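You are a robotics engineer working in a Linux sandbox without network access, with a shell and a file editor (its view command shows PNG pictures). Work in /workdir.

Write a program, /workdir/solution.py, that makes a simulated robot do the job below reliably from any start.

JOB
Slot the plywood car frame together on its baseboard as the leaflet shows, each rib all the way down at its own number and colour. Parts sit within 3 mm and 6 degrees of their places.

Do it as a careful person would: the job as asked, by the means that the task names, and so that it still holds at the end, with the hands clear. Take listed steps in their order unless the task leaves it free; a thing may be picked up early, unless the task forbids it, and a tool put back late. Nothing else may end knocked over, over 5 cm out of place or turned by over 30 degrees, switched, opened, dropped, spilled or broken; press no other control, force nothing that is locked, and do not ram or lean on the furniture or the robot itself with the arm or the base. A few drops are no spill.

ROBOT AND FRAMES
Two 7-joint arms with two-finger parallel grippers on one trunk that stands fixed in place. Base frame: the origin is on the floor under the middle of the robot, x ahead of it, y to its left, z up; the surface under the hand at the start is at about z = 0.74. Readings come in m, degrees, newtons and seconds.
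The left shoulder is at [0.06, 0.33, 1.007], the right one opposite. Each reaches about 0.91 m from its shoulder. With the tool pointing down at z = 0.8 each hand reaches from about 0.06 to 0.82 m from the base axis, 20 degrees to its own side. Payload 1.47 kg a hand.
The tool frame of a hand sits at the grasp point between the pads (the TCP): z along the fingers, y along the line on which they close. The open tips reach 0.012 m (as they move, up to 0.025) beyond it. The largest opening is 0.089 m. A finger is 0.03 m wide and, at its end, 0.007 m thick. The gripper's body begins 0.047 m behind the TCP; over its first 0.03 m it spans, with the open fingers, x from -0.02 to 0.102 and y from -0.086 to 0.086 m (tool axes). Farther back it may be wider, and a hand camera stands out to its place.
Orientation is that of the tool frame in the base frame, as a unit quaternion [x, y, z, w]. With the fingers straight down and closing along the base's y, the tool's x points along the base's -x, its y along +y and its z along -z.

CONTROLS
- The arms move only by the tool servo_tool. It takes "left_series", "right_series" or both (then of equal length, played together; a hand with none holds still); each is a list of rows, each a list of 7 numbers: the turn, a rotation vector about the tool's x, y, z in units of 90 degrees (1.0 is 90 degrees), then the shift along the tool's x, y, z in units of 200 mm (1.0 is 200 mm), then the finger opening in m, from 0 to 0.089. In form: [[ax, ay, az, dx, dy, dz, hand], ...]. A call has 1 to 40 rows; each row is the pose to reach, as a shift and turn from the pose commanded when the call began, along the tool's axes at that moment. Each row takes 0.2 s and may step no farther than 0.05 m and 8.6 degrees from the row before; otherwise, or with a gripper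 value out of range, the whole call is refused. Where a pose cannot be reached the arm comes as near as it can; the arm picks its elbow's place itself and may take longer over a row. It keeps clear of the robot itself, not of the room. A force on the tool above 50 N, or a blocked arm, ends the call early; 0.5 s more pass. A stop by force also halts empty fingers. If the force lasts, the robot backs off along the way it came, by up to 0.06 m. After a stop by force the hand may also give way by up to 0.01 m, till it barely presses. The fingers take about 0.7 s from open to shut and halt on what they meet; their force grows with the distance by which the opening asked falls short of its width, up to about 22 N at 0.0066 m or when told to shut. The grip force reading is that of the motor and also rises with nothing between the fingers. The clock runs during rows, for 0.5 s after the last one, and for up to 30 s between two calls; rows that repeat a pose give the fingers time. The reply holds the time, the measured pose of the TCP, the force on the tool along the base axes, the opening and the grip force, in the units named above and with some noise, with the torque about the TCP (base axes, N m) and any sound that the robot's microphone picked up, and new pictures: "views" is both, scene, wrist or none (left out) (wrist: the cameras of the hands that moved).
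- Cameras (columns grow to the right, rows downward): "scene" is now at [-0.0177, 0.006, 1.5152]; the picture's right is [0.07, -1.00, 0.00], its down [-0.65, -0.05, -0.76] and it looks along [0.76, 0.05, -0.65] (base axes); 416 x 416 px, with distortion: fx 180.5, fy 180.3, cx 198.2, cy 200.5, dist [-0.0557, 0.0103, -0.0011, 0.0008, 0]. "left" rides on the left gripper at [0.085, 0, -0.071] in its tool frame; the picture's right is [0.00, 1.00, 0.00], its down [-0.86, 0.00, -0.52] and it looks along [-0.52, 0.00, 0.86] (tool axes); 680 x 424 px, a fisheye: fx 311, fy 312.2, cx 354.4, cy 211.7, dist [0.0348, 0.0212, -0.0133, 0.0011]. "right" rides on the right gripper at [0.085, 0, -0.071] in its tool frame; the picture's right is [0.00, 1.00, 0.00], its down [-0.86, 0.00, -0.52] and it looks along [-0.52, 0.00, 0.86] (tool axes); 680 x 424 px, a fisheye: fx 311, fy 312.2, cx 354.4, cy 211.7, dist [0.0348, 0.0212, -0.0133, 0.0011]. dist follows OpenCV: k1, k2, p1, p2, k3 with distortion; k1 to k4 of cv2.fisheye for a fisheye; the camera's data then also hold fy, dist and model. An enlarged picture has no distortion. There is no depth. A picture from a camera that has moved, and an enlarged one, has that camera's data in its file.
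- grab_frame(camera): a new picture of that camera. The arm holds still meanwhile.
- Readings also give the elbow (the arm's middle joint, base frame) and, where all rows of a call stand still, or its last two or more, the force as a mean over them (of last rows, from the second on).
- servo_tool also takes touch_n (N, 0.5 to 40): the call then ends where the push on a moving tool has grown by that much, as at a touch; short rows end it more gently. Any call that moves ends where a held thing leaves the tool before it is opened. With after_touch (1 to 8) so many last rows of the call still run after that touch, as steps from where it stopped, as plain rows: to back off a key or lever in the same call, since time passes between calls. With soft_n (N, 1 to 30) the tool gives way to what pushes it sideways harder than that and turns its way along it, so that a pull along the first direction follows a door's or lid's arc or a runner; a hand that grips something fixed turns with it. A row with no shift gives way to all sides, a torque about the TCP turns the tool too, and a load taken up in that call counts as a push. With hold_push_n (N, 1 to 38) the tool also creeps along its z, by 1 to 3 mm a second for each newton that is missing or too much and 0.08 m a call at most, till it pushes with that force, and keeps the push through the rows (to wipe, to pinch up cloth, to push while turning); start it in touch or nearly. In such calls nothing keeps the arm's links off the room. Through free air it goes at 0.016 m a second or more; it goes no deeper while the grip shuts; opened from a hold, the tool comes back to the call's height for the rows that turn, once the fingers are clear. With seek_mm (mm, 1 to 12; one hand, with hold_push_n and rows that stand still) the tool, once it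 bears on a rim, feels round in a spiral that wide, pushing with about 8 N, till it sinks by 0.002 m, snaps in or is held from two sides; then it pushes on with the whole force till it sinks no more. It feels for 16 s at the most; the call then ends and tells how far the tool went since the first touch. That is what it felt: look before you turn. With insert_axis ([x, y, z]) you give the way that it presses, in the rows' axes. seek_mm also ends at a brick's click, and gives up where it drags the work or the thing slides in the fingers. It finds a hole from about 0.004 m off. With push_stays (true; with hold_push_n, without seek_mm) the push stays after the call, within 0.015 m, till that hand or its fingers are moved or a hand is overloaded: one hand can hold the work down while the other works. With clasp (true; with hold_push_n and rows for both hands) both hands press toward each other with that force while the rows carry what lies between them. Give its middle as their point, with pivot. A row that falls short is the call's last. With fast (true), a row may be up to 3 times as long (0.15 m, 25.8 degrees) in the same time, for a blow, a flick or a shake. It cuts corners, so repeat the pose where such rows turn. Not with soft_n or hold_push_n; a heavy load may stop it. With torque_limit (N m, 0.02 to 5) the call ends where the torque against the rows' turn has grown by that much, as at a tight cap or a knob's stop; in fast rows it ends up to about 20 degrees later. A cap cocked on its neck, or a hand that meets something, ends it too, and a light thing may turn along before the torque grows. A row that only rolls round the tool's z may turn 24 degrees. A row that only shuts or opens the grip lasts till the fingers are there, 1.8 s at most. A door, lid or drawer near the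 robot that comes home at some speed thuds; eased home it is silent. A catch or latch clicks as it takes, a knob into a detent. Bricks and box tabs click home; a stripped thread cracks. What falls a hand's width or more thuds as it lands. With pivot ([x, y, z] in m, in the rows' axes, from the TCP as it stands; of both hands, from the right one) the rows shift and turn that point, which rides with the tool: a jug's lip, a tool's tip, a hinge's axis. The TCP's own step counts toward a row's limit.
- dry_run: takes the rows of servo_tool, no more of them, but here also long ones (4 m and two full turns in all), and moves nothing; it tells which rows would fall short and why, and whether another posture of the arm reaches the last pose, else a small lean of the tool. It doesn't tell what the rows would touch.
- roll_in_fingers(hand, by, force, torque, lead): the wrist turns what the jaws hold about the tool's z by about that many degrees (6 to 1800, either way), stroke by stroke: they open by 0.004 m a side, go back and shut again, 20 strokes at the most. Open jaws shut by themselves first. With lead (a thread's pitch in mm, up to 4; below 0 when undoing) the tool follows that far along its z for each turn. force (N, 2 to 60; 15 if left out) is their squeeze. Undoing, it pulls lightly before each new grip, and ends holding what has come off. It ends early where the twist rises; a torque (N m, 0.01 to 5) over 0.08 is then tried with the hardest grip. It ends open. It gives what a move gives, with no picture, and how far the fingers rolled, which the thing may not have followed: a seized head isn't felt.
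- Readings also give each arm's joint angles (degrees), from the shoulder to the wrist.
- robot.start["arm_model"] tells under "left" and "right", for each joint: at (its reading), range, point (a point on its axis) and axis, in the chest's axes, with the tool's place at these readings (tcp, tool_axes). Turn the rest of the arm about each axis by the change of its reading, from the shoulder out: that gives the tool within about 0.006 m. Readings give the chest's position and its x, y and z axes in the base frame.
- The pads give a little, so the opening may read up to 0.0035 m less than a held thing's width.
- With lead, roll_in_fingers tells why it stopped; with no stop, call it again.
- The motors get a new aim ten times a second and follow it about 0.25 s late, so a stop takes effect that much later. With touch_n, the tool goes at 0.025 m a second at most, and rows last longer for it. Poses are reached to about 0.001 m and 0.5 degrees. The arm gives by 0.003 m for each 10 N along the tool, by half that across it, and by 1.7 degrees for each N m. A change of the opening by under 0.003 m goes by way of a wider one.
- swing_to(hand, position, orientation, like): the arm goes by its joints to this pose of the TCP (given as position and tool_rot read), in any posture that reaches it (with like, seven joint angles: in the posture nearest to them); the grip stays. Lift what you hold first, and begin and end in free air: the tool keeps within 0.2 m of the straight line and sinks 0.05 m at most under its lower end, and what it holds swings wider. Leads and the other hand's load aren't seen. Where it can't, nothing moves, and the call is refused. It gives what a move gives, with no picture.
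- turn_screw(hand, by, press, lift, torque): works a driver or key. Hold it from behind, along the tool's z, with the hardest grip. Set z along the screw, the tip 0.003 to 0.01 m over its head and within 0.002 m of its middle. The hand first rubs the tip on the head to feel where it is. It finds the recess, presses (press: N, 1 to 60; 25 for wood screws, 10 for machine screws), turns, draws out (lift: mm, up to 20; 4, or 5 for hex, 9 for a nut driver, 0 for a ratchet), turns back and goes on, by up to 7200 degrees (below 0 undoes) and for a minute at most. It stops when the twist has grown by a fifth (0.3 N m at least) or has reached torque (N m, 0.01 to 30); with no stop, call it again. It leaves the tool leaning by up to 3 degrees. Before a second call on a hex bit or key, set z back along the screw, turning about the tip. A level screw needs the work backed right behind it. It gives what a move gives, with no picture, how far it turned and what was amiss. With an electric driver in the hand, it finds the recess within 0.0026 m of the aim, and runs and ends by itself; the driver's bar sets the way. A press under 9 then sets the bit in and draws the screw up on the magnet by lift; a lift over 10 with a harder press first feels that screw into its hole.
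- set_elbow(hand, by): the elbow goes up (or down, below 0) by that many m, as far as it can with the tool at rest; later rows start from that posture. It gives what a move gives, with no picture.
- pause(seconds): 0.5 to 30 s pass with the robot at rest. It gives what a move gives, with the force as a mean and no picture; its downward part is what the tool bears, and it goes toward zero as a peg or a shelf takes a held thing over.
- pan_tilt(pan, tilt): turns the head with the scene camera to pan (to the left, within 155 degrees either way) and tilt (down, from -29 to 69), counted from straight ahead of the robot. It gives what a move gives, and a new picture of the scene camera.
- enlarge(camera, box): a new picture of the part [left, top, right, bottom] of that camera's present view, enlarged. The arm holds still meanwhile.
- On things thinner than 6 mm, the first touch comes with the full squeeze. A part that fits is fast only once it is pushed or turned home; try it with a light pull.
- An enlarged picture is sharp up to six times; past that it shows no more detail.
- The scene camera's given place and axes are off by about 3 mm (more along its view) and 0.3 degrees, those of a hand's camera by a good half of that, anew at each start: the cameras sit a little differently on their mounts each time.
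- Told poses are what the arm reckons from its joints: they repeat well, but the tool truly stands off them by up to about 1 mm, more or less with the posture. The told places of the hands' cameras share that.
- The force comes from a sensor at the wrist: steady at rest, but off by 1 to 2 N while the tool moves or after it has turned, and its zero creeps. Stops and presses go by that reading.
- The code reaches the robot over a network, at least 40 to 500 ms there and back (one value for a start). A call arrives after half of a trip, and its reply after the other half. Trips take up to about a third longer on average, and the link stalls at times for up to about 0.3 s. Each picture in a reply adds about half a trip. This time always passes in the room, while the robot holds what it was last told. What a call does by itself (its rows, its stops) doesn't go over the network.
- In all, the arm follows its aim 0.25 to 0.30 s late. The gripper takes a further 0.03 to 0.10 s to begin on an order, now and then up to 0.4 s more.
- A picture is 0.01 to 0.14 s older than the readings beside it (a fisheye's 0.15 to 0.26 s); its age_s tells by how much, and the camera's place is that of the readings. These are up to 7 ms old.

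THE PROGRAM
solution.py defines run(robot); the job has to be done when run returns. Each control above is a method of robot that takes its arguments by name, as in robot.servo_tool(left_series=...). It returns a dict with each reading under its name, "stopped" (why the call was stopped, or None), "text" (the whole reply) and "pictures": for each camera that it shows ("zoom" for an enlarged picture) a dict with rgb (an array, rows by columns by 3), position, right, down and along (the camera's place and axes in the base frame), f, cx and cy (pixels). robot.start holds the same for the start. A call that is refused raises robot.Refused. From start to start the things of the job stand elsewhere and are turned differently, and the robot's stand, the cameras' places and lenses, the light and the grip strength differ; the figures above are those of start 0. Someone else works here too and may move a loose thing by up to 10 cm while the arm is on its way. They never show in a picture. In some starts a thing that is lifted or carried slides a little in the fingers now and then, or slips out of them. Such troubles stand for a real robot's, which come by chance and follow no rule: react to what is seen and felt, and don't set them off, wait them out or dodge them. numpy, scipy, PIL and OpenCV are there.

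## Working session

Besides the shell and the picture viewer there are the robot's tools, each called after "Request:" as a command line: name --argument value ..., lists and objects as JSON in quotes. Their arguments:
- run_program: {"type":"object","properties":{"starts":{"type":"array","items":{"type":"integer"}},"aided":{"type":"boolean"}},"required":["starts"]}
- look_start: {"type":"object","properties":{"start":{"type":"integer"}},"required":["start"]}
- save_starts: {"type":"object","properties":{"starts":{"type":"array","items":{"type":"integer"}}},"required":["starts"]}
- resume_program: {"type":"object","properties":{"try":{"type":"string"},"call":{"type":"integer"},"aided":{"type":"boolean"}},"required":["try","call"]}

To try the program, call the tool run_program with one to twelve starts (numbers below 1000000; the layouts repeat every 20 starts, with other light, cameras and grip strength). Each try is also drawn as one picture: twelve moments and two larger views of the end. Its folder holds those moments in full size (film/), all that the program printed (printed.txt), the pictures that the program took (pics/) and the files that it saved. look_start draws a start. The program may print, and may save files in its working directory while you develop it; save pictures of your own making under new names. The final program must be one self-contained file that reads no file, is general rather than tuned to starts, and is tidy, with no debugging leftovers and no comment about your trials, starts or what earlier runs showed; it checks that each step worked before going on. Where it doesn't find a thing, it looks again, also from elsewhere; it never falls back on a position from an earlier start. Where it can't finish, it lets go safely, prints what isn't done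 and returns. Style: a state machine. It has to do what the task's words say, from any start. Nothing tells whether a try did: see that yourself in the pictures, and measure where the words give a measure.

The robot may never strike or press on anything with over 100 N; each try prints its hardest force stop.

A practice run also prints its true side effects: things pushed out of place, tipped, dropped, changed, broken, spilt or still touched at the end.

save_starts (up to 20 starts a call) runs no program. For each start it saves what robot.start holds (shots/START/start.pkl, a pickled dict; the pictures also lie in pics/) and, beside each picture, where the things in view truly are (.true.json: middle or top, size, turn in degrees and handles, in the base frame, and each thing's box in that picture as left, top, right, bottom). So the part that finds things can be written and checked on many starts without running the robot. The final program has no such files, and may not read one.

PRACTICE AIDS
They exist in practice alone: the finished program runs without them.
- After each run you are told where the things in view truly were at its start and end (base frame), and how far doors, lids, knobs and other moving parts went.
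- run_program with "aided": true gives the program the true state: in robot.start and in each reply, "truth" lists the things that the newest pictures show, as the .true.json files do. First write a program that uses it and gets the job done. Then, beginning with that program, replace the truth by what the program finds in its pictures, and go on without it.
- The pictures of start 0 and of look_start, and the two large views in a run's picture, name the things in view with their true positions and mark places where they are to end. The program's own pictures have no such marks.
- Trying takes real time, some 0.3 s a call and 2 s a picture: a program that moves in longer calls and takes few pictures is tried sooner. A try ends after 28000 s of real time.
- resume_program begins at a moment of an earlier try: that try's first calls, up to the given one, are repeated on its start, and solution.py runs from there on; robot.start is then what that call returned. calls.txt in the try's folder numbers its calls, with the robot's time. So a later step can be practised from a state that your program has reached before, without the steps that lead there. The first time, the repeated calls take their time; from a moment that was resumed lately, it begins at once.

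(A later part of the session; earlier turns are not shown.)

View /workdir/v/a.png

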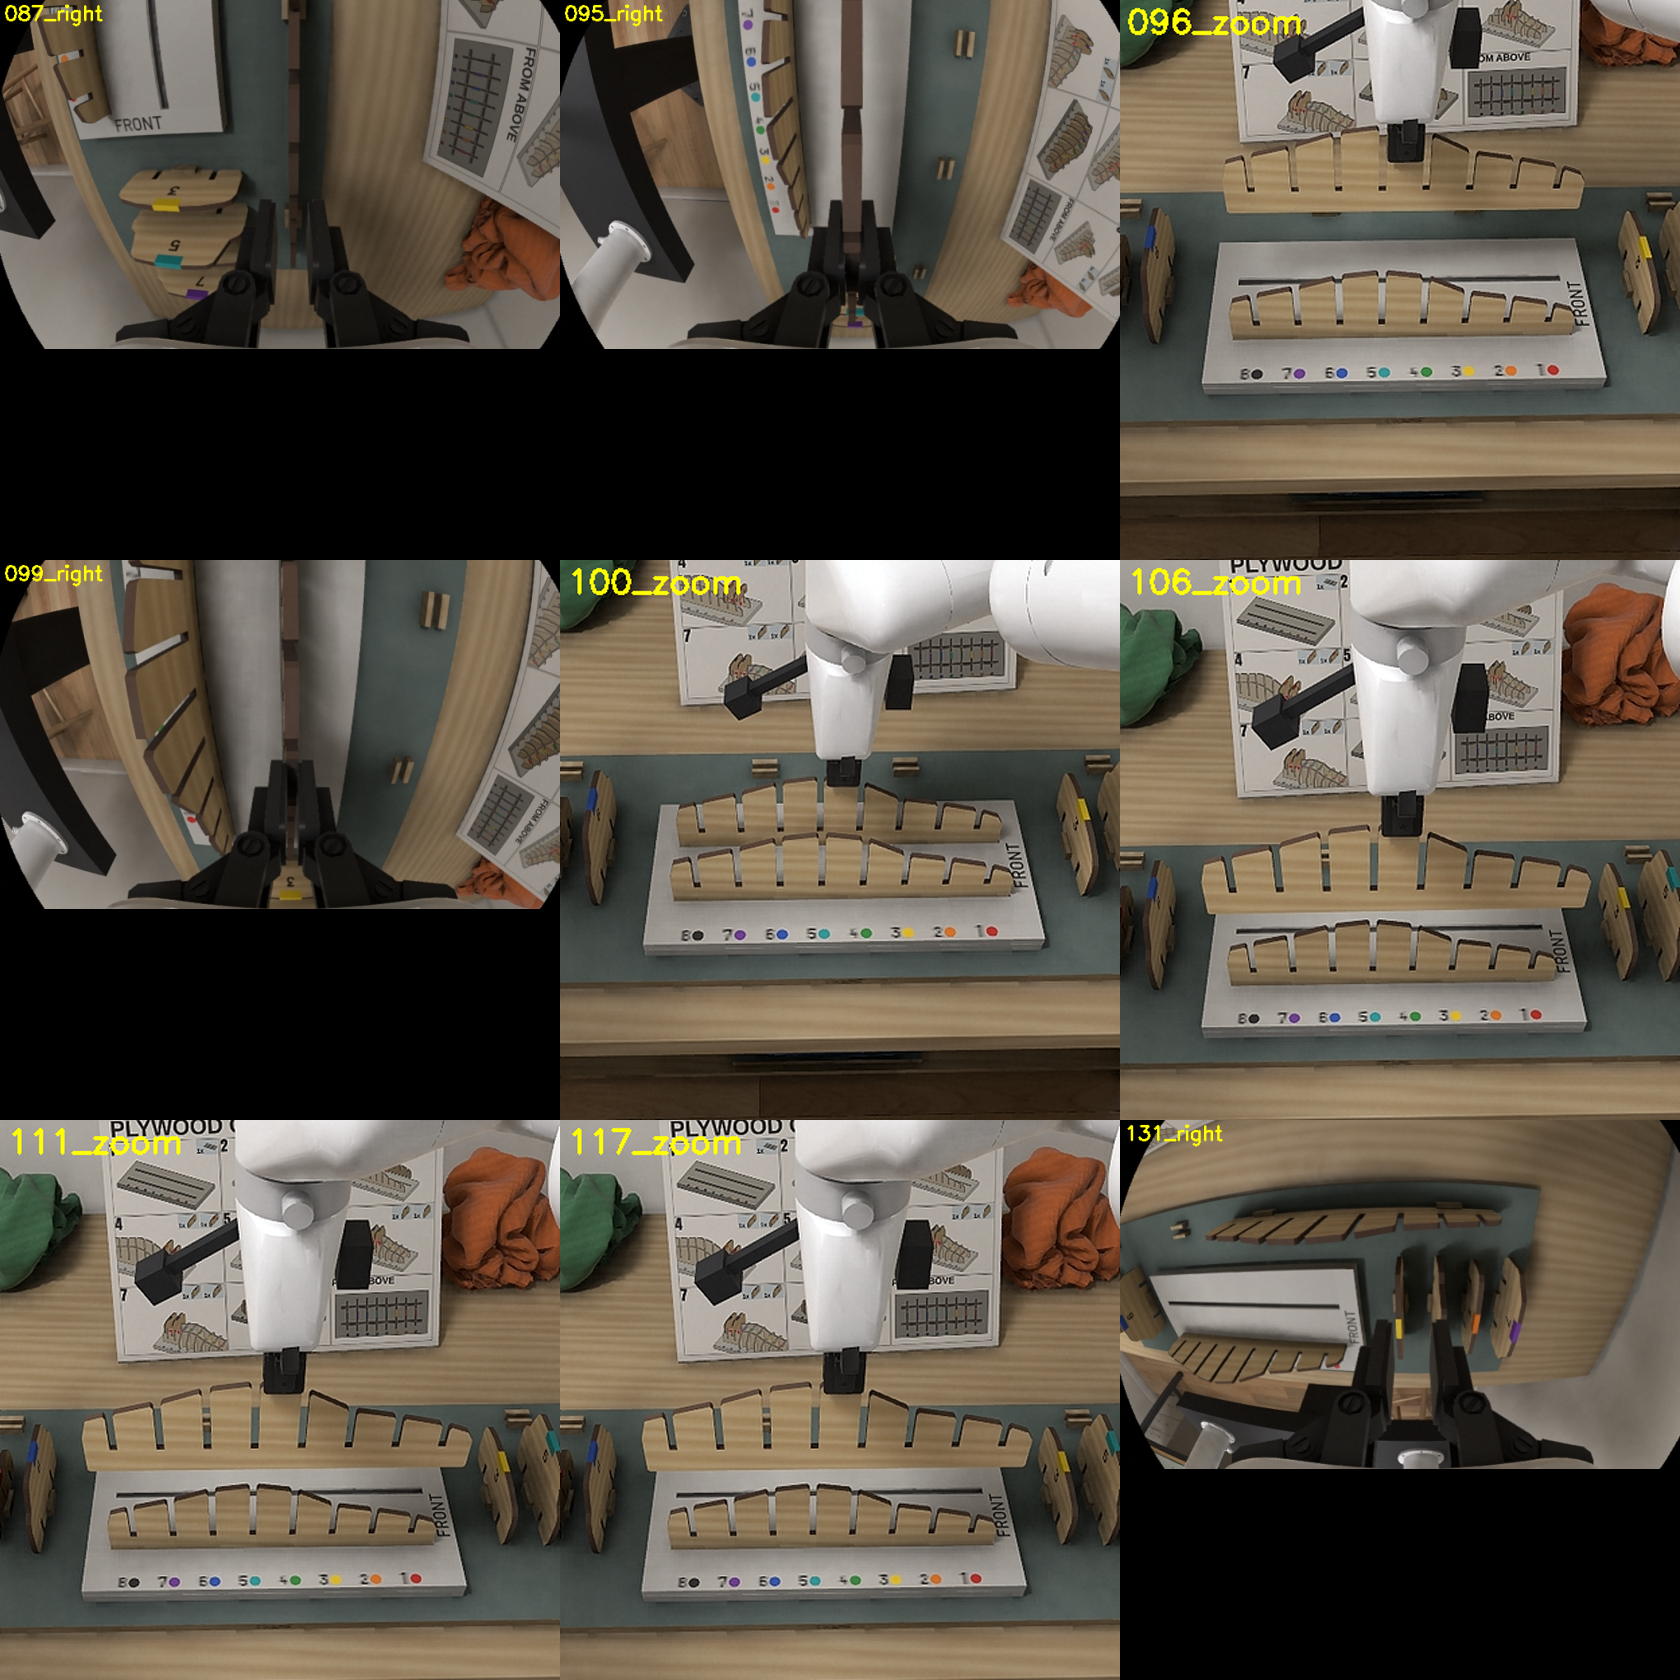

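Request:
run_program --starts '[212,213,214,215,216,217,218,219,221,222,224,233]'

```text
start 212: the program ran to its end; ended at 754 s after 413 calls; force stops 0; side effects: none; picture: runs/047_start212/film.png
truly, at the start (base frame, m): side profile middle [0.753, 0.195, 0.803], turned -90.0 degrees; side profile middle [0.753, -0.185, 0.803], turned -90.0 degrees; red taped rib middle [0.635, 0.295, 0.775], turned 0.0 degrees; orange taped rib middle [0.635, -0.33, 0.78], turned 0.0 degrees; yellow taped rib middle [0.635, -0.24, 0.784], turned 0.0 degrees; green taped rib middle [0.635, 0.385, 0.796], turned 0.0 degrees; teal taped rib middle [0.635, -0.285, 0.8], turned 0.0 degrees; blue taped rib middle [0.635, 0.25, 0.797], turned 0.0 degrees; purple taped rib middle [0.635, -0.375, 0.789], turned 0.0 degrees; black taped rib middle [0.635, 0.34, 0.784], turned 0.0 degrees; grooved baseboard middle [0.6, 0.005, 0.762], turned -90.0 degrees; frame board middle [0.635, 0.005, 0.752], turned -90.0 degrees
truly, at the end (base frame, m): side profile middle [0.566, 0.006, 0.815], turned -90.0 degrees; side profile middle [0.634, 0.005, 0.815], turned -90.0 degrees; red taped rib middle [0.599, -0.135, 0.795], turned 0.0 degrees; orange taped rib middle [0.599, -0.094, 0.8], turned 0.0 degrees; yellow taped rib middle [0.599, -0.054, 0.804], turned 0.0 degrees; green taped rib middle [0.599, -0.014, 0.816], turned 0.0 degrees; teal taped rib middle [0.599, 0.026, 0.82], turned 0.0 degrees; blue taped rib middle [0.599, 0.066, 0.817], turned 0.0 degrees; purple taped rib middle [0.599, 0.106, 0.809], turned -1.0 degrees; black taped rib middle [0.6, 0.146, 0.804], turned 0.0 degrees; grooved baseboard middle [0.6, 0.005, 0.762], turned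 -90.0 degrees; frame board middle [0.635, 0.005, 0.752], turned -90.0 degrees
The first side profile is in its place.
Trouble: the second side profile did not go into its slots.
Trouble: the second side profile has slipped out of the fingers.
The second side profile is in its place.
The red rib is in its place.
The orange rib is in its place.
The yellow rib is in its place.
The green rib is in its place.
The teal rib is in its place.
The blue rib is in its place.
The purple rib is in its place.
The black rib is in its place.
The frame is complete.

start 213: the program ran to its end; ended at 559 s after 303 calls; force stops 0; side effects: none; picture: runs/047_start213/film.png
truly, at the start (base frame, m): side profile middle [0.703, 0.345, 0.803], turned -90.0 degrees; side profile middle [0.703, -0.035, 0.803], turned -90.0 degrees; red taped rib middle [0.585, 0.445, 0.775], turned 0.0 degrees; orange taped rib middle [0.585, -0.18, 0.78], turned 0.0 degrees; yellow taped rib middle [0.585, -0.09, 0.784], turned 0.0 degrees; green taped rib middle [0.585, 0.535, 0.796], turned 0.0 degrees; teal taped rib middle [0.585, -0.135, 0.8], turned 0.0 degrees; blue taped rib middle [0.585, 0.4, 0.797], turned 0.0 degrees; purple taped rib middle [0.585, -0.225, 0.789], turned 0.0 degrees; black taped rib middle [0.585, 0.49, 0.784], turned 0.0 degrees; grooved baseboard middle [0.55, 0.155, 0.762], turned -90.0 degrees; frame board middle [0.585, 0.155, 0.752], turned -90.0 degrees
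truly, at the end (base frame, m): side profile middle [0.515, 0.155, 0.815], turned -90.0 degrees; side profile middle [0.583, 0.155, 0.815], turned -90.0 degrees; red taped rib middle [0.549, 0.015, 0.795], turned 0.0 degrees; orange taped rib middle [0.549, 0.056, 0.8], turned 0.0 degrees; yellow taped rib middle [0.549, 0.096, 0.804], turned 0.0 degrees; green taped rib middle [0.549, 0.136, 0.816], turned 0.0 degrees; teal taped rib middle [0.549, 0.176, 0.82], turned 0.0 degrees; blue taped rib middle [0.549, 0.216, 0.817], turned 0.0 degrees; purple taped rib middle [0.549, 0.255, 0.809], turned 0.0 degrees; black taped rib middle [0.549, 0.295, 0.804], turned 0.0 degrees; grooved baseboard middle [0.55, 0.155, 0.762], turned -90.0 degrees; frame board middle [0.585, 0.155, 0.752], turned -90.0 degrees
The first side profile is in its place.
The second side profile is in its place.
The red rib is in its place.
The orange rib is in its place.
The yellow rib is in its place.
The green rib is in its place.
The teal rib is in its place.
The blue rib is in its place.
The purple rib is in its place.
The black rib is in its place.
The frame is complete.

start 214: the program ran to its end; ended at 645 s after 349 calls; force stops 0; side effects: none; picture: runs/047_start214/film.png
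truly, at the start (base frame, m): side profile middle [0.703, 0.245, 0.803], turned -90.0 degrees; side profile middle [0.703, -0.135, 0.803], turned -90.0 degrees; red taped rib middle [0.585, 0.345, 0.775], turned 0.0 degrees; orange taped rib middle [0.585, -0.28, 0.78], turned 0.0 degrees; yellow taped rib middle [0.585, -0.19, 0.784], turned 0.0 degrees; green taped rib middle [0.585, 0.435, 0.796], turned 0.0 degrees; teal taped rib middle [0.585, -0.235, 0.8], turned 0.0 degrees; blue taped rib middle [0.585, 0.3, 0.797], turned 0.0 degrees; purple taped rib middle [0.585, -0.325, 0.789], turned 0.0 degrees; black taped rib middle [0.585, 0.39, 0.784], turned 0.0 degrees; grooved baseboard middle [0.55, 0.055, 0.762], turned -90.0 degrees; frame board middle [0.585, 0.055, 0.752], turned -90.0 degrees
truly, at the end (base frame, m): side profile middle [0.516, 0.055, 0.815], turned -90.0 degrees; side profile middle [0.584, 0.055, 0.815], turned -90.0 degrees; red taped rib middle [0.55, -0.085, 0.795], turned 0.0 degrees; orange taped rib middle [0.55, -0.045, 0.8], turned 0.0 degrees; yellow taped rib middle [0.55, -0.005, 0.804], turned 0.0 degrees; green taped rib middle [0.55, 0.035, 0.816], turned 0.0 degrees; teal taped rib middle [0.55, 0.075, 0.82], turned 0.0 degrees; blue taped rib middle [0.55, 0.115, 0.817], turned 0.0 degrees; purple taped rib middle [0.55, 0.155, 0.809], turned 0.0 degrees; black taped rib middle [0.55, 0.195, 0.804], turned 0.0 degrees; grooved baseboard middle [0.55, 0.055, 0.762], turned -90.0 degrees; frame board middle [0.585, 0.055, 0.752], turned -90.0 degrees
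The first side profile is in its place.
The second side profile is in its place.
The red rib is in its place.
The orange rib is in its place.
The yellow rib is in its place.
The green rib is in its place.
The teal rib is in its place.
The blue rib is in its place.
The purple rib is in its place.
The black rib is in its place.
The frame is complete.

start 215: the program ran to its end; ended at 497 s after 336 calls; force stops 0; side effects: none; picture: runs/047_start215/film.png
truly, at the start (base frame, m): side profile middle [0.653, 0.245, 0.803], turned -90.0 degrees; side profile middle [0.653, -0.135, 0.803], turned -90.0 degrees; red taped rib middle [0.535, 0.345, 0.775], turned 0.0 degrees; orange taped rib middle [0.535, -0.28, 0.78], turned 0.0 degrees; yellow taped rib middle [0.535, -0.19, 0.784], turned 0.0 degrees; green taped rib middle [0.535, 0.435, 0.796], turned 0.0 degrees; teal taped rib middle [0.535, -0.235, 0.8], turned 0.0 degrees; blue taped rib middle [0.535, 0.3, 0.797], turned 0.0 degrees; purple taped rib middle [0.535, -0.325, 0.789], turned 0.0 degrees; black taped rib middle [0.535, 0.39, 0.784], turned 0.0 degrees; grooved baseboard middle [0.5, 0.055, 0.762], turned -90.0 degrees; frame board middle [0.535, 0.055, 0.752], turned -90.0 degrees
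truly, at the end (base frame, m): side profile middle [0.466, 0.054, 0.815], turned -90.0 degrees; side profile middle [0.534, 0.054, 0.815], turned -90.0 degrees; red taped rib middle [0.5, -0.086, 0.795], turned 0.0 degrees; orange taped rib middle [0.5, -0.046, 0.8], turned 0.0 degrees; yellow taped rib middle [0.5, -0.005, 0.804], turned 0.0 degrees; green taped rib middle [0.5, 0.034, 0.816], turned 0.0 degrees; teal taped rib middle [0.5, 0.075, 0.82], turned 0.0 degrees; blue taped rib middle [0.5, 0.114, 0.817], turned 0.0 degrees; purple taped rib middle [0.5, 0.154, 0.809], turned 0.0 degrees; black taped rib middle [0.499, 0.194, 0.804], turned 0.0 degrees; grooved baseboard middle [0.5, 0.055, 0.762], turned -90.0 degrees; frame board middle [0.535, 0.055, 0.752], turned -90.0 degrees
The first side profile is in its place.
The second side profile is in its place.
The red rib is in its place.
The orange rib is in its place.
The yellow rib is in its place.
The green rib is in its place.
The teal rib is in its place.
The blue rib is in its place.
The purple rib is in its place.
The black rib is in its place.
The frame is complete.

start 216: the program ran to its end; ended at 538 s after 323 calls; force stops 0; side effects: none; picture: runs/047_start216/film.png
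truly, at the start (base frame, m): side profile middle [0.703, 0.195, 0.803], turned -90.0 degrees; side profile middle [0.703, -0.185, 0.803], turned -90.0 degrees; red taped rib middle [0.585, 0.295, 0.775], turned 0.0 degrees; orange taped rib middle [0.585, -0.33, 0.78], turned 0.0 degrees; yellow taped rib middle [0.585, -0.24, 0.784], turned 0.0 degrees; green taped rib middle [0.585, 0.385, 0.796], turned 0.0 degrees; teal taped rib middle [0.585, -0.285, 0.8], turned 0.0 degrees; blue taped rib middle [0.585, 0.25, 0.797], turned 0.0 degrees; purple taped rib middle [0.585, -0.375, 0.789], turned 0.0 degrees; black taped rib middle [0.585, 0.34, 0.784], turned 0.0 degrees; grooved baseboard middle [0.55, 0.005, 0.762], turned -90.0 degrees; frame board middle [0.585, 0.005, 0.752], turned -90.0 degrees
truly, at the end (base frame, m): side profile middle [0.515, 0.006, 0.815], turned -90.0 degrees; side profile middle [0.583, 0.006, 0.815], turned -90.0 degrees; red taped rib middle [0.549, -0.135, 0.795], turned 0.0 degrees; orange taped rib middle [0.549, -0.094, 0.8], turned 0.0 degrees; yellow taped rib middle [0.549, -0.055, 0.804], turned 0.0 degrees; green taped rib middle [0.549, -0.014, 0.816], turned 0.0 degrees; teal taped rib middle [0.549, 0.026, 0.82], turned 0.0 degrees; blue taped rib middle [0.549, 0.066, 0.817], turned 0.0 degrees; purple taped rib middle [0.549, 0.106, 0.809], turned 0.0 degrees; black taped rib middle [0.549, 0.146, 0.804], turned 0.0 degrees; grooved baseboard middle [0.55, 0.005, 0.762], turned -90.0 degrees; frame board middle [0.585, 0.005, 0.752], turned -90.0 degrees
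The first side profile is in its place.
The second side profile is in its place.
The red rib is in its place.
The orange rib is in its place.
The yellow rib is in its place.
The green rib is in its place.
The teal rib is in its place.
The blue rib is in its place.
The purple rib is in its place.
Trouble: the black rib did not go into its slots.
The black rib is in its place.
The frame is complete.

start 217: the program ran to its end; ended at 630 s after 330 calls; force stops 0; side effects: none; picture: runs/047_start217/film.png
truly, at the start (base frame, m): side profile middle [0.653, 0.345, 0.803], turned -90.0 degrees; side profile middle [0.653, -0.035, 0.803], turned -90.0 degrees; red taped rib middle [0.535, 0.445, 0.775], turned 0.0 degrees; orange taped rib middle [0.535, -0.18, 0.78], turned 0.0 degrees; yellow taped rib middle [0.535, -0.09, 0.784], turned 0.0 degrees; green taped rib middle [0.535, 0.535, 0.796], turned 0.0 degrees; teal taped rib middle [0.535, -0.135, 0.8], turned 0.0 degrees; blue taped rib middle [0.535, 0.4, 0.797], turned 0.0 degrees; purple taped rib middle [0.535, -0.225, 0.789], turned 0.0 degrees; black taped rib middle [0.535, 0.49, 0.784], turned 0.0 degrees; grooved baseboard middle [0.5, 0.155, 0.762], turned -90.0 degrees; frame board middle [0.535, 0.155, 0.752], turned -90.0 degrees
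truly, at the end (base frame, m): side profile middle [0.466, 0.155, 0.815], turned -90.0 degrees; side profile middle [0.534, 0.155, 0.815], turned -90.0 degrees; red taped rib middle [0.501, 0.014, 0.795], turned 0.0 degrees; orange taped rib middle [0.501, 0.054, 0.8], turned 0.0 degrees; yellow taped rib middle [0.501, 0.094, 0.804], turned 0.0 degrees; green taped rib middle [0.501, 0.134, 0.816], turned 0.0 degrees; teal taped rib middle [0.5, 0.175, 0.82], turned 0.0 degrees; blue taped rib middle [0.5, 0.215, 0.817], turned 0.0 degrees; purple taped rib middle [0.5, 0.255, 0.809], turned 0.0 degrees; black taped rib middle [0.5, 0.295, 0.804], turned 0.0 degrees; grooved baseboard middle [0.5, 0.155, 0.762], turned -90.0 degrees; frame board middle [0.535, 0.155, 0.752], turned -90.0 degrees
The first side profile is in its place.
The second side profile is in its place.
The red rib is in its place.
The orange rib is in its place.
The yellow rib is in its place.
The green rib is in its place.
The teal rib is in its place.
The blue rib is in its place.
The purple rib is in its place.
The black rib is in its place.
The frame is complete.

start 218: the program ran to its end; ended at 691 s after 399 calls; force stops 0; side effects: none; picture: runs/047_start218/film.png
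truly, at the start (base frame, m): side profile middle [0.653, 0.295, 0.803], turned -90.0 degrees; side profile middle [0.653, -0.085, 0.803], turned -90.0 degrees; red taped rib middle [0.535, 0.395, 0.775], turned 0.0 degrees; orange taped rib middle [0.535, -0.23, 0.78], turned 0.0 degrees; yellow taped rib middle [0.535, -0.14, 0.784], turned 0.0 degrees; green taped rib middle [0.535, 0.485, 0.796], turned 0.0 degrees; teal taped rib middle [0.535, -0.185, 0.8], turned 0.0 degrees; blue taped rib middle [0.535, 0.35, 0.797], turned 0.0 degrees; purple taped rib middle [0.535, -0.275, 0.789], turned 0.0 degrees; black taped rib middle [0.535, 0.44, 0.784], turned 0.0 degrees; grooved baseboard middle [0.5, 0.105, 0.762], turned -90.0 degrees; frame board middle [0.535, 0.105, 0.752], turned -90.0 degrees
truly, at the end (base frame, m): side profile middle [0.466, 0.105, 0.815], turned -90.0 degrees; side profile middle [0.534, 0.105, 0.815], turned -90.0 degrees; red taped rib middle [0.5, -0.035, 0.795], turned 0.0 degrees; orange taped rib middle [0.5, 0.005, 0.8], turned 0.0 degrees; yellow taped rib middle [0.5, 0.045, 0.804], turned 0.0 degrees; green taped rib middle [0.5, 0.085, 0.816], turned 0.0 degrees; teal taped rib middle [0.5, 0.125, 0.82], turned 0.0 degrees; blue taped rib middle [0.5, 0.165, 0.817], turned 0.0 degrees; purple taped rib middle [0.5, 0.205, 0.809], turned 0.0 degrees; black taped rib middle [0.5, 0.245, 0.804], turned 0.0 degrees; grooved baseboard middle [0.5, 0.105, 0.762], turned -90.0 degrees; frame board middle [0.535, 0.105, 0.752], turned -90.0 degrees
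The first side profile is in its place.
The second side profile is in its place.
The red rib is in its place.
The orange rib is in its place.
Trouble: a move was stopped in row 10 (right hand): the held thing left the tool.
The yellow rib is in its place.
Trouble: a move was stopped in row 10 (left hand): the held thing left the tool.
The green rib is in its place.
The teal rib is in its place.
The blue rib is in its place.
The purple rib is in its place.
The black rib is in its place.
The frame is complete.

start 219: the program ran to its end; ended at 584 s after 306 calls; force stops 0; side effects: none; picture: runs/047_start219/film.png
truly, at the start (base frame, m): side profile middle [0.703, 0.245, 0.803], turned -90.0 degrees; side profile middle [0.703, -0.135, 0.803], turned -90.0 degrees; red taped rib middle [0.585, 0.345, 0.775], turned 0.0 degrees; orange taped rib middle [0.585, -0.28, 0.78], turned 0.0 degrees; yellow taped rib middle [0.585, -0.19, 0.784], turned 0.0 degrees; green taped rib middle [0.585, 0.435, 0.796], turned 0.0 degrees; teal taped rib middle [0.585, -0.235, 0.8], turned 0.0 degrees; blue taped rib middle [0.585, 0.3, 0.797], turned 0.0 degrees; purple taped rib middle [0.585, -0.325, 0.789], turned 0.0 degrees; black taped rib middle [0.585, 0.39, 0.784], turned 0.0 degrees; grooved baseboard middle [0.55, 0.055, 0.762], turned -90.0 degrees; frame board middle [0.585, 0.055, 0.752], turned -90.0 degrees
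truly, at the end (base frame, m): side profile middle [0.516, 0.055, 0.815], turned -90.0 degrees; side profile middle [0.584, 0.055, 0.815], turned -90.0 degrees; red taped rib middle [0.551, -0.085, 0.795], turned 0.0 degrees; orange taped rib middle [0.55, -0.045, 0.8], turned 0.0 degrees; yellow taped rib middle [0.55, -0.005, 0.804], turned 0.0 degrees; green taped rib middle [0.55, 0.035, 0.816], turned 0.0 degrees; teal taped rib middle [0.55, 0.075, 0.82], turned 0.0 degrees; blue taped rib middle [0.55, 0.115, 0.817], turned 0.0 degrees; purple taped rib middle [0.55, 0.154, 0.809], turned 0.0 degrees; black taped rib middle [0.551, 0.194, 0.804], turned 0.0 degrees; grooved baseboard middle [0.55, 0.055, 0.762], turned -90.0 degrees; frame board middle [0.585, 0.055, 0.752], turned -90.0 degrees
The first side profile is in its place.
The second side profile is in its place.
The red rib is in its place.
The orange rib is in its place.
The yellow rib is in its place.
The green rib is in its place.
The teal rib is in its place.
The blue rib is in its place.
The purple rib is in its place.
The black rib is in its place.
The frame is complete.

start 221: the program ran to its end; ended at 621 s after 378 calls; force stops 0; side effects: none; picture: runs/047_start221/film.png
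truly, at the start (base frame, m): side profile middle [0.603, 0.345, 0.803], turned -90.0 degrees; side profile middle [0.603, -0.035, 0.803], turned -90.0 degrees; red taped rib middle [0.485, 0.445, 0.775], turned 0.0 degrees; orange taped rib middle [0.485, -0.18, 0.78], turned 0.0 degrees; yellow taped rib middle [0.485, -0.09, 0.784], turned 0.0 degrees; green taped rib middle [0.485, 0.535, 0.796], turned 0.0 degrees; teal taped rib middle [0.485, -0.135, 0.8], turned 0.0 degrees; blue taped rib middle [0.485, 0.4, 0.797], turned 0.0 degrees; purple taped rib middle [0.485, -0.225, 0.789], turned 0.0 degrees; black taped rib middle [0.485, 0.49, 0.784], turned 0.0 degrees; grooved baseboard middle [0.45, 0.155, 0.762], turned -90.0 degrees; frame board middle [0.485, 0.155, 0.752], turned -90.0 degrees; frame leaflet middle [0.774, 0.248, 0.873], turned -91.0 degrees
truly, at the end (base frame, m): side profile middle [0.415, 0.156, 0.815], turned -90.0 degrees; side profile middle [0.483, 0.156, 0.815], turned -90.0 degrees; red taped rib middle [0.449, 0.015, 0.795], turned 0.0 degrees; orange taped rib middle [0.449, 0.055, 0.8], turned 0.0 degrees; yellow taped rib middle [0.449, 0.095, 0.804], turned 0.0 degrees; green taped rib middle [0.449, 0.135, 0.816], turned 0.0 degrees; teal taped rib middle [0.449, 0.175, 0.82], turned 0.0 degrees; blue taped rib middle [0.449, 0.215, 0.817], turned 0.0 degrees; purple taped rib middle [0.449, 0.255, 0.809], turned 0.0 degrees; black taped rib middle [0.45, 0.296, 0.804], turned 0.0 degrees; frame leaflet middle [0.774, 0.248, 0.873], turned -91.0 degrees; grooved baseboard middle [0.45, 0.155, 0.762], turned -90.0 degrees; frame board middle [0.485, 0.155, 0.752], turned -90.0 degrees
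The first side profile is in its place.
The second side profile is in its place.
The red rib is in its place.
The orange rib is in its place.
The yellow rib is in its place.
The green rib is in its place.
The teal rib is in its place.
The blue rib is in its place.
The purple rib is in its place.
The black rib is in its place.
The frame is complete.

start 222: the program ran to its end; ended at 493 s after 323 calls; force stops 0; side effects: none; picture: runs/047_start222/film.png
truly, at the start (base frame, m): side profile middle [0.703, 0.345, 0.803], turned -90.0 degrees; side profile middle [0.703, -0.035, 0.803], turned -90.0 degrees; red taped rib middle [0.585, 0.445, 0.775], turned 0.0 degrees; orange taped rib middle [0.585, -0.18, 0.78], turned 0.0 degrees; yellow taped rib middle [0.585, -0.09, 0.784], turned 0.0 degrees; green taped rib middle [0.585, 0.535, 0.796], turned 0.0 degrees; teal taped rib middle [0.585, -0.135, 0.8], turned 0.0 degrees; blue taped rib middle [0.585, 0.4, 0.797], turned 0.0 degrees; purple taped rib middle [0.585, -0.225, 0.789], turned 0.0 degrees; black taped rib middle [0.585, 0.49, 0.784], turned 0.0 degrees; grooved baseboard middle [0.55, 0.155, 0.762], turned -90.0 degrees; frame board middle [0.585, 0.155, 0.752], turned -90.0 degrees
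truly, at the end (base frame, m): side profile middle [0.516, 0.154, 0.815], turned -90.0 degrees; side profile middle [0.584, 0.154, 0.815], turned -90.0 degrees; red taped rib middle [0.55, 0.015, 0.795], turned 0.0 degrees; orange taped rib middle [0.55, 0.055, 0.8], turned 0.0 degrees; yellow taped rib middle [0.55, 0.095, 0.804], turned 0.0 degrees; green taped rib middle [0.55, 0.135, 0.816], turned 0.0 degrees; teal taped rib middle [0.55, 0.175, 0.82], turned 0.0 degrees; blue taped rib middle [0.55, 0.215, 0.817], turned 0.0 degrees; purple taped rib middle [0.55, 0.254, 0.809], turned 0.0 degrees; black taped rib middle [0.55, 0.294, 0.804], turned 0.0 degrees; grooved baseboard middle [0.55, 0.155, 0.762], turned -90.0 degrees; frame board middle [0.585, 0.155, 0.752], turned -90.0 degrees
The first side profile is in its place.
The second side profile is in its place.
The red rib is in its place.
The orange rib is in its place.
The yellow rib is in its place.
The green rib is in its place.
The teal rib is in its place.
Trouble: the blue rib did not go into its slots.
The blue rib is in its place.
The purple rib is in its place.
The black rib is in its place.
The frame is complete.

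start 224: the program ran to its end; ended at 539 s after 306 calls; force stops 0; side effects: none; picture: runs/047_start224/film.png
truly, at the start (base frame, m): side profile middle [0.753, 0.345, 0.803], turned -90.0 degrees; side profile middle [0.753, -0.035, 0.803], turned -90.0 degrees; red taped rib middle [0.635, 0.445, 0.775], turned 0.0 degrees; orange taped rib middle [0.635, -0.18, 0.78], turned 0.0 degrees; yellow taped rib middle [0.635, -0.09, 0.784], turned 0.0 degrees; green taped rib middle [0.635, 0.535, 0.796], turned 0.0 degrees; teal taped rib middle [0.635, -0.135, 0.8], turned 0.0 degrees; blue taped rib middle [0.635, 0.4, 0.797], turned 0.0 degrees; purple taped rib middle [0.635, -0.225, 0.789], turned 0.0 degrees; black taped rib middle [0.635, 0.49, 0.784], turned 0.0 degrees; grooved baseboard middle [0.6, 0.155, 0.762], turned -90.0 degrees; frame board middle [0.635, 0.155, 0.752], turned -90.0 degrees
truly, at the end (base frame, m): side profile middle [0.566, 0.155, 0.815], turned -90.0 degrees; side profile middle [0.634, 0.155, 0.815], turned -90.0 degrees; red taped rib middle [0.6, 0.015, 0.795], turned 0.0 degrees; orange taped rib middle [0.6, 0.055, 0.8], turned 0.0 degrees; yellow taped rib middle [0.6, 0.095, 0.804], turned 0.0 degrees; green taped rib middle [0.6, 0.135, 0.816], turned 0.0 degrees; teal taped rib middle [0.6, 0.175, 0.82], turned 0.0 degrees; blue taped rib middle [0.6, 0.215, 0.817], turned 0.0 degrees; purple taped rib middle [0.6, 0.255, 0.809], turned 0.0 degrees; black taped rib middle [0.599, 0.295, 0.804], turned 0.0 degrees; grooved baseboard middle [0.6, 0.155, 0.762], turned -90.0 degrees; frame board middle [0.635, 0.155, 0.752], turned -90.0 degrees
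The first side profile is in its place.
The second side profile is in its place.
The red rib is in its place.
The orange rib is in its place.
The yellow rib is in its place.
The green rib is in its place.
The teal rib is in its place.
The blue rib is in its place.
The purple rib is in its place.
The black rib is in its place.
The frame is complete.

start 233: the program ran to its end; ended at 511 s after 310 calls; force stops 0; side effects: none; picture: runs/047_start233/film.png
truly, at the start (base frame, m): side profile middle [0.703, 0.345, 0.803], turned -90.0 degrees; side profile middle [0.703, -0.035, 0.803], turned -90.0 degrees; red taped rib middle [0.585, 0.445, 0.775], turned 0.0 degrees; orange taped rib middle [0.585, -0.18, 0.78], turned 0.0 degrees; yellow taped rib middle [0.585, -0.09, 0.784], turned 0.0 degrees; green taped rib middle [0.585, 0.535, 0.796], turned 0.0 degrees; teal taped rib middle [0.585, -0.135, 0.8], turned 0.0 degrees; blue taped rib middle [0.585, 0.4, 0.797], turned 0.0 degrees; purple taped rib middle [0.585, -0.225, 0.789], turned 0.0 degrees; black taped rib middle [0.585, 0.49, 0.784], turned 0.0 degrees; grooved baseboard middle [0.55, 0.155, 0.762], turned -90.0 degrees; frame board middle [0.585, 0.155, 0.752], turned -90.0 degrees
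truly, at the end (base frame, m): side profile middle [0.516, 0.155, 0.815], turned -90.0 degrees; side profile middle [0.584, 0.155, 0.815], turned -90.0 degrees; red taped rib middle [0.55, 0.015, 0.795], turned 0.0 degrees; orange taped rib middle [0.55, 0.055, 0.8], turned 0.0 degrees; yellow taped rib middle [0.55, 0.095, 0.804], turned 0.0 degrees; green taped rib middle [0.55, 0.135, 0.816], turned 0.0 degrees; teal taped rib middle [0.55, 0.175, 0.82], turned 0.0 degrees; blue taped rib middle [0.55, 0.215, 0.817], turned 0.0 degrees; purple taped rib middle [0.549, 0.255, 0.809], turned 0.0 degrees; black taped rib middle [0.55, 0.295, 0.804], turned 0.0 degrees; grooved baseboard middle [0.55, 0.155, 0.762], turned -90.0 degrees; frame board middle [0.585, 0.155, 0.752], turned -90.0 degrees
The first side profile is in its place.
The second side profile is in its place.
The red rib is in its place.
The orange rib is in its place.
The yellow rib is in its place.
The green rib is in its place.
The teal rib is in its place.
The blue rib is in its place.
The purple rib is in its place.
The black rib is in its place.
The frame is complete.
```

```bash
cd /workdir && cmp solution.py solution_046.py && cmp solution.py runs/047_start233/solution.py && echo same; cat runs/04[67]_start*/printed.txt | grep -c "left the tool\|slipped out"; grep -l "left the tool\|slipped out" runs/04[67]_start*/printed.txt | wc -l; cat runs/04[67]_start*/printed.txt | grep -c "did not go into"; cat runs/04[67]_start*/printed.txt | grep Trouble | grep -v "left the tool\|slipped out\|did not go into" | sort | uniq -c; cat runs/04[67]_start*/printed.txt | grep -c "frame is complete"; grep -n "^import\|^from\|print(" solution.py; tail -4 solution.py
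```

```text
same
20
9
7
      4 Trouble: the second side profile is not in the fingers as expected.
24
10:import copy
11:import math
12:from collections import namedtuple
13:from contextlib import suppress
14:from functools import cached_property, lru_cache
15:from itertools import chain, product
17:import cv2
18:import numpy as np
19:from scipy.spatial.transform import Rotation
1446:                print(f"Trouble: {trouble}.")
1666:        print(f"The {part.name} is in its place.")
1706:        print("The frame is complete.")
1716:            print(f"Trouble: {trouble}.")
1718:        print(f"Not finished, because {reason}. Not in place: {left}.")


def run(robot):
    Job(robot).run()
```

View /workdir/runs/047_start221/film.png

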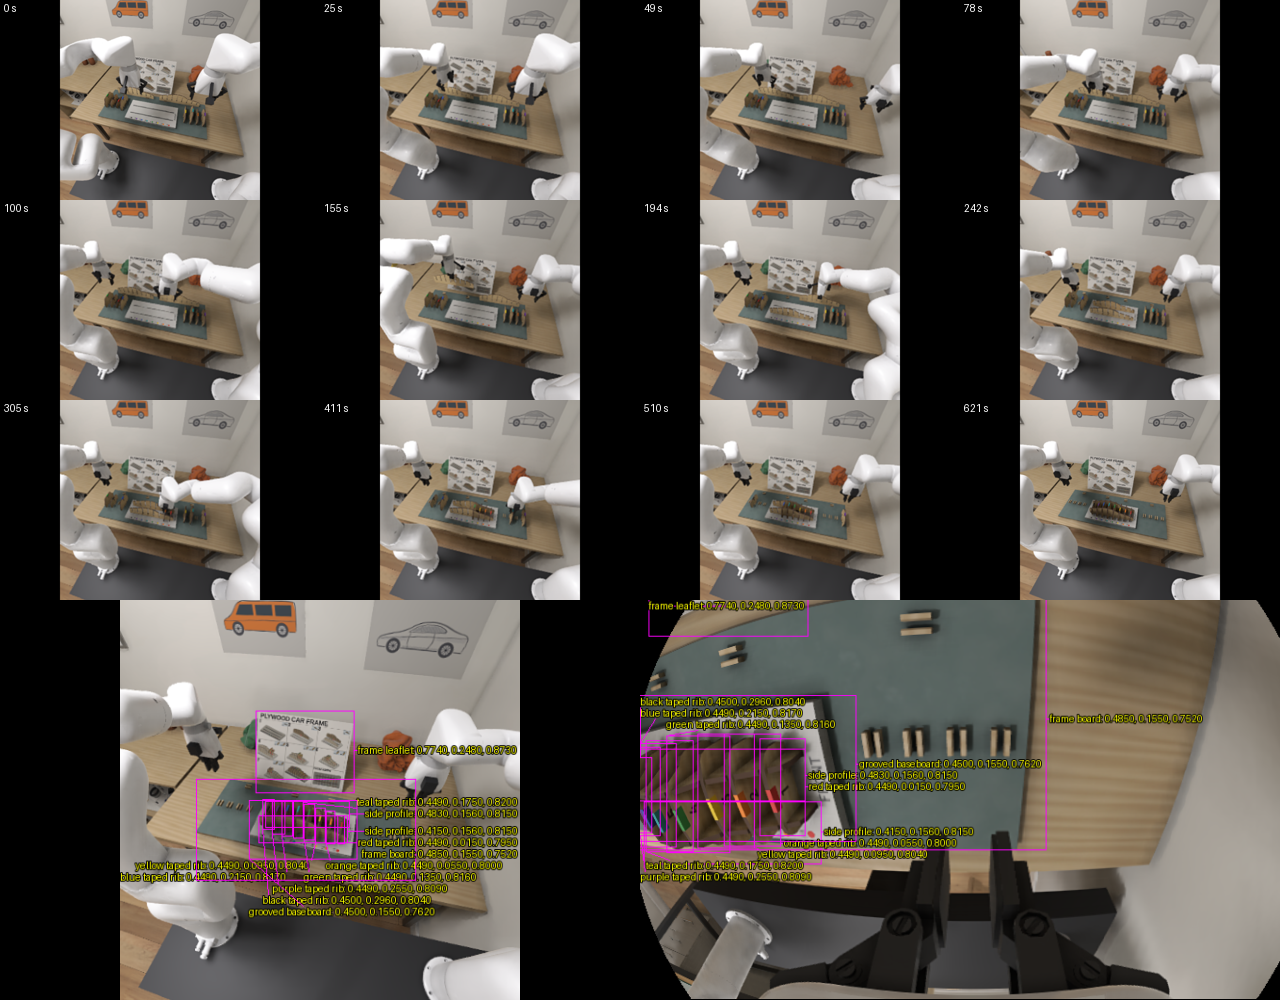

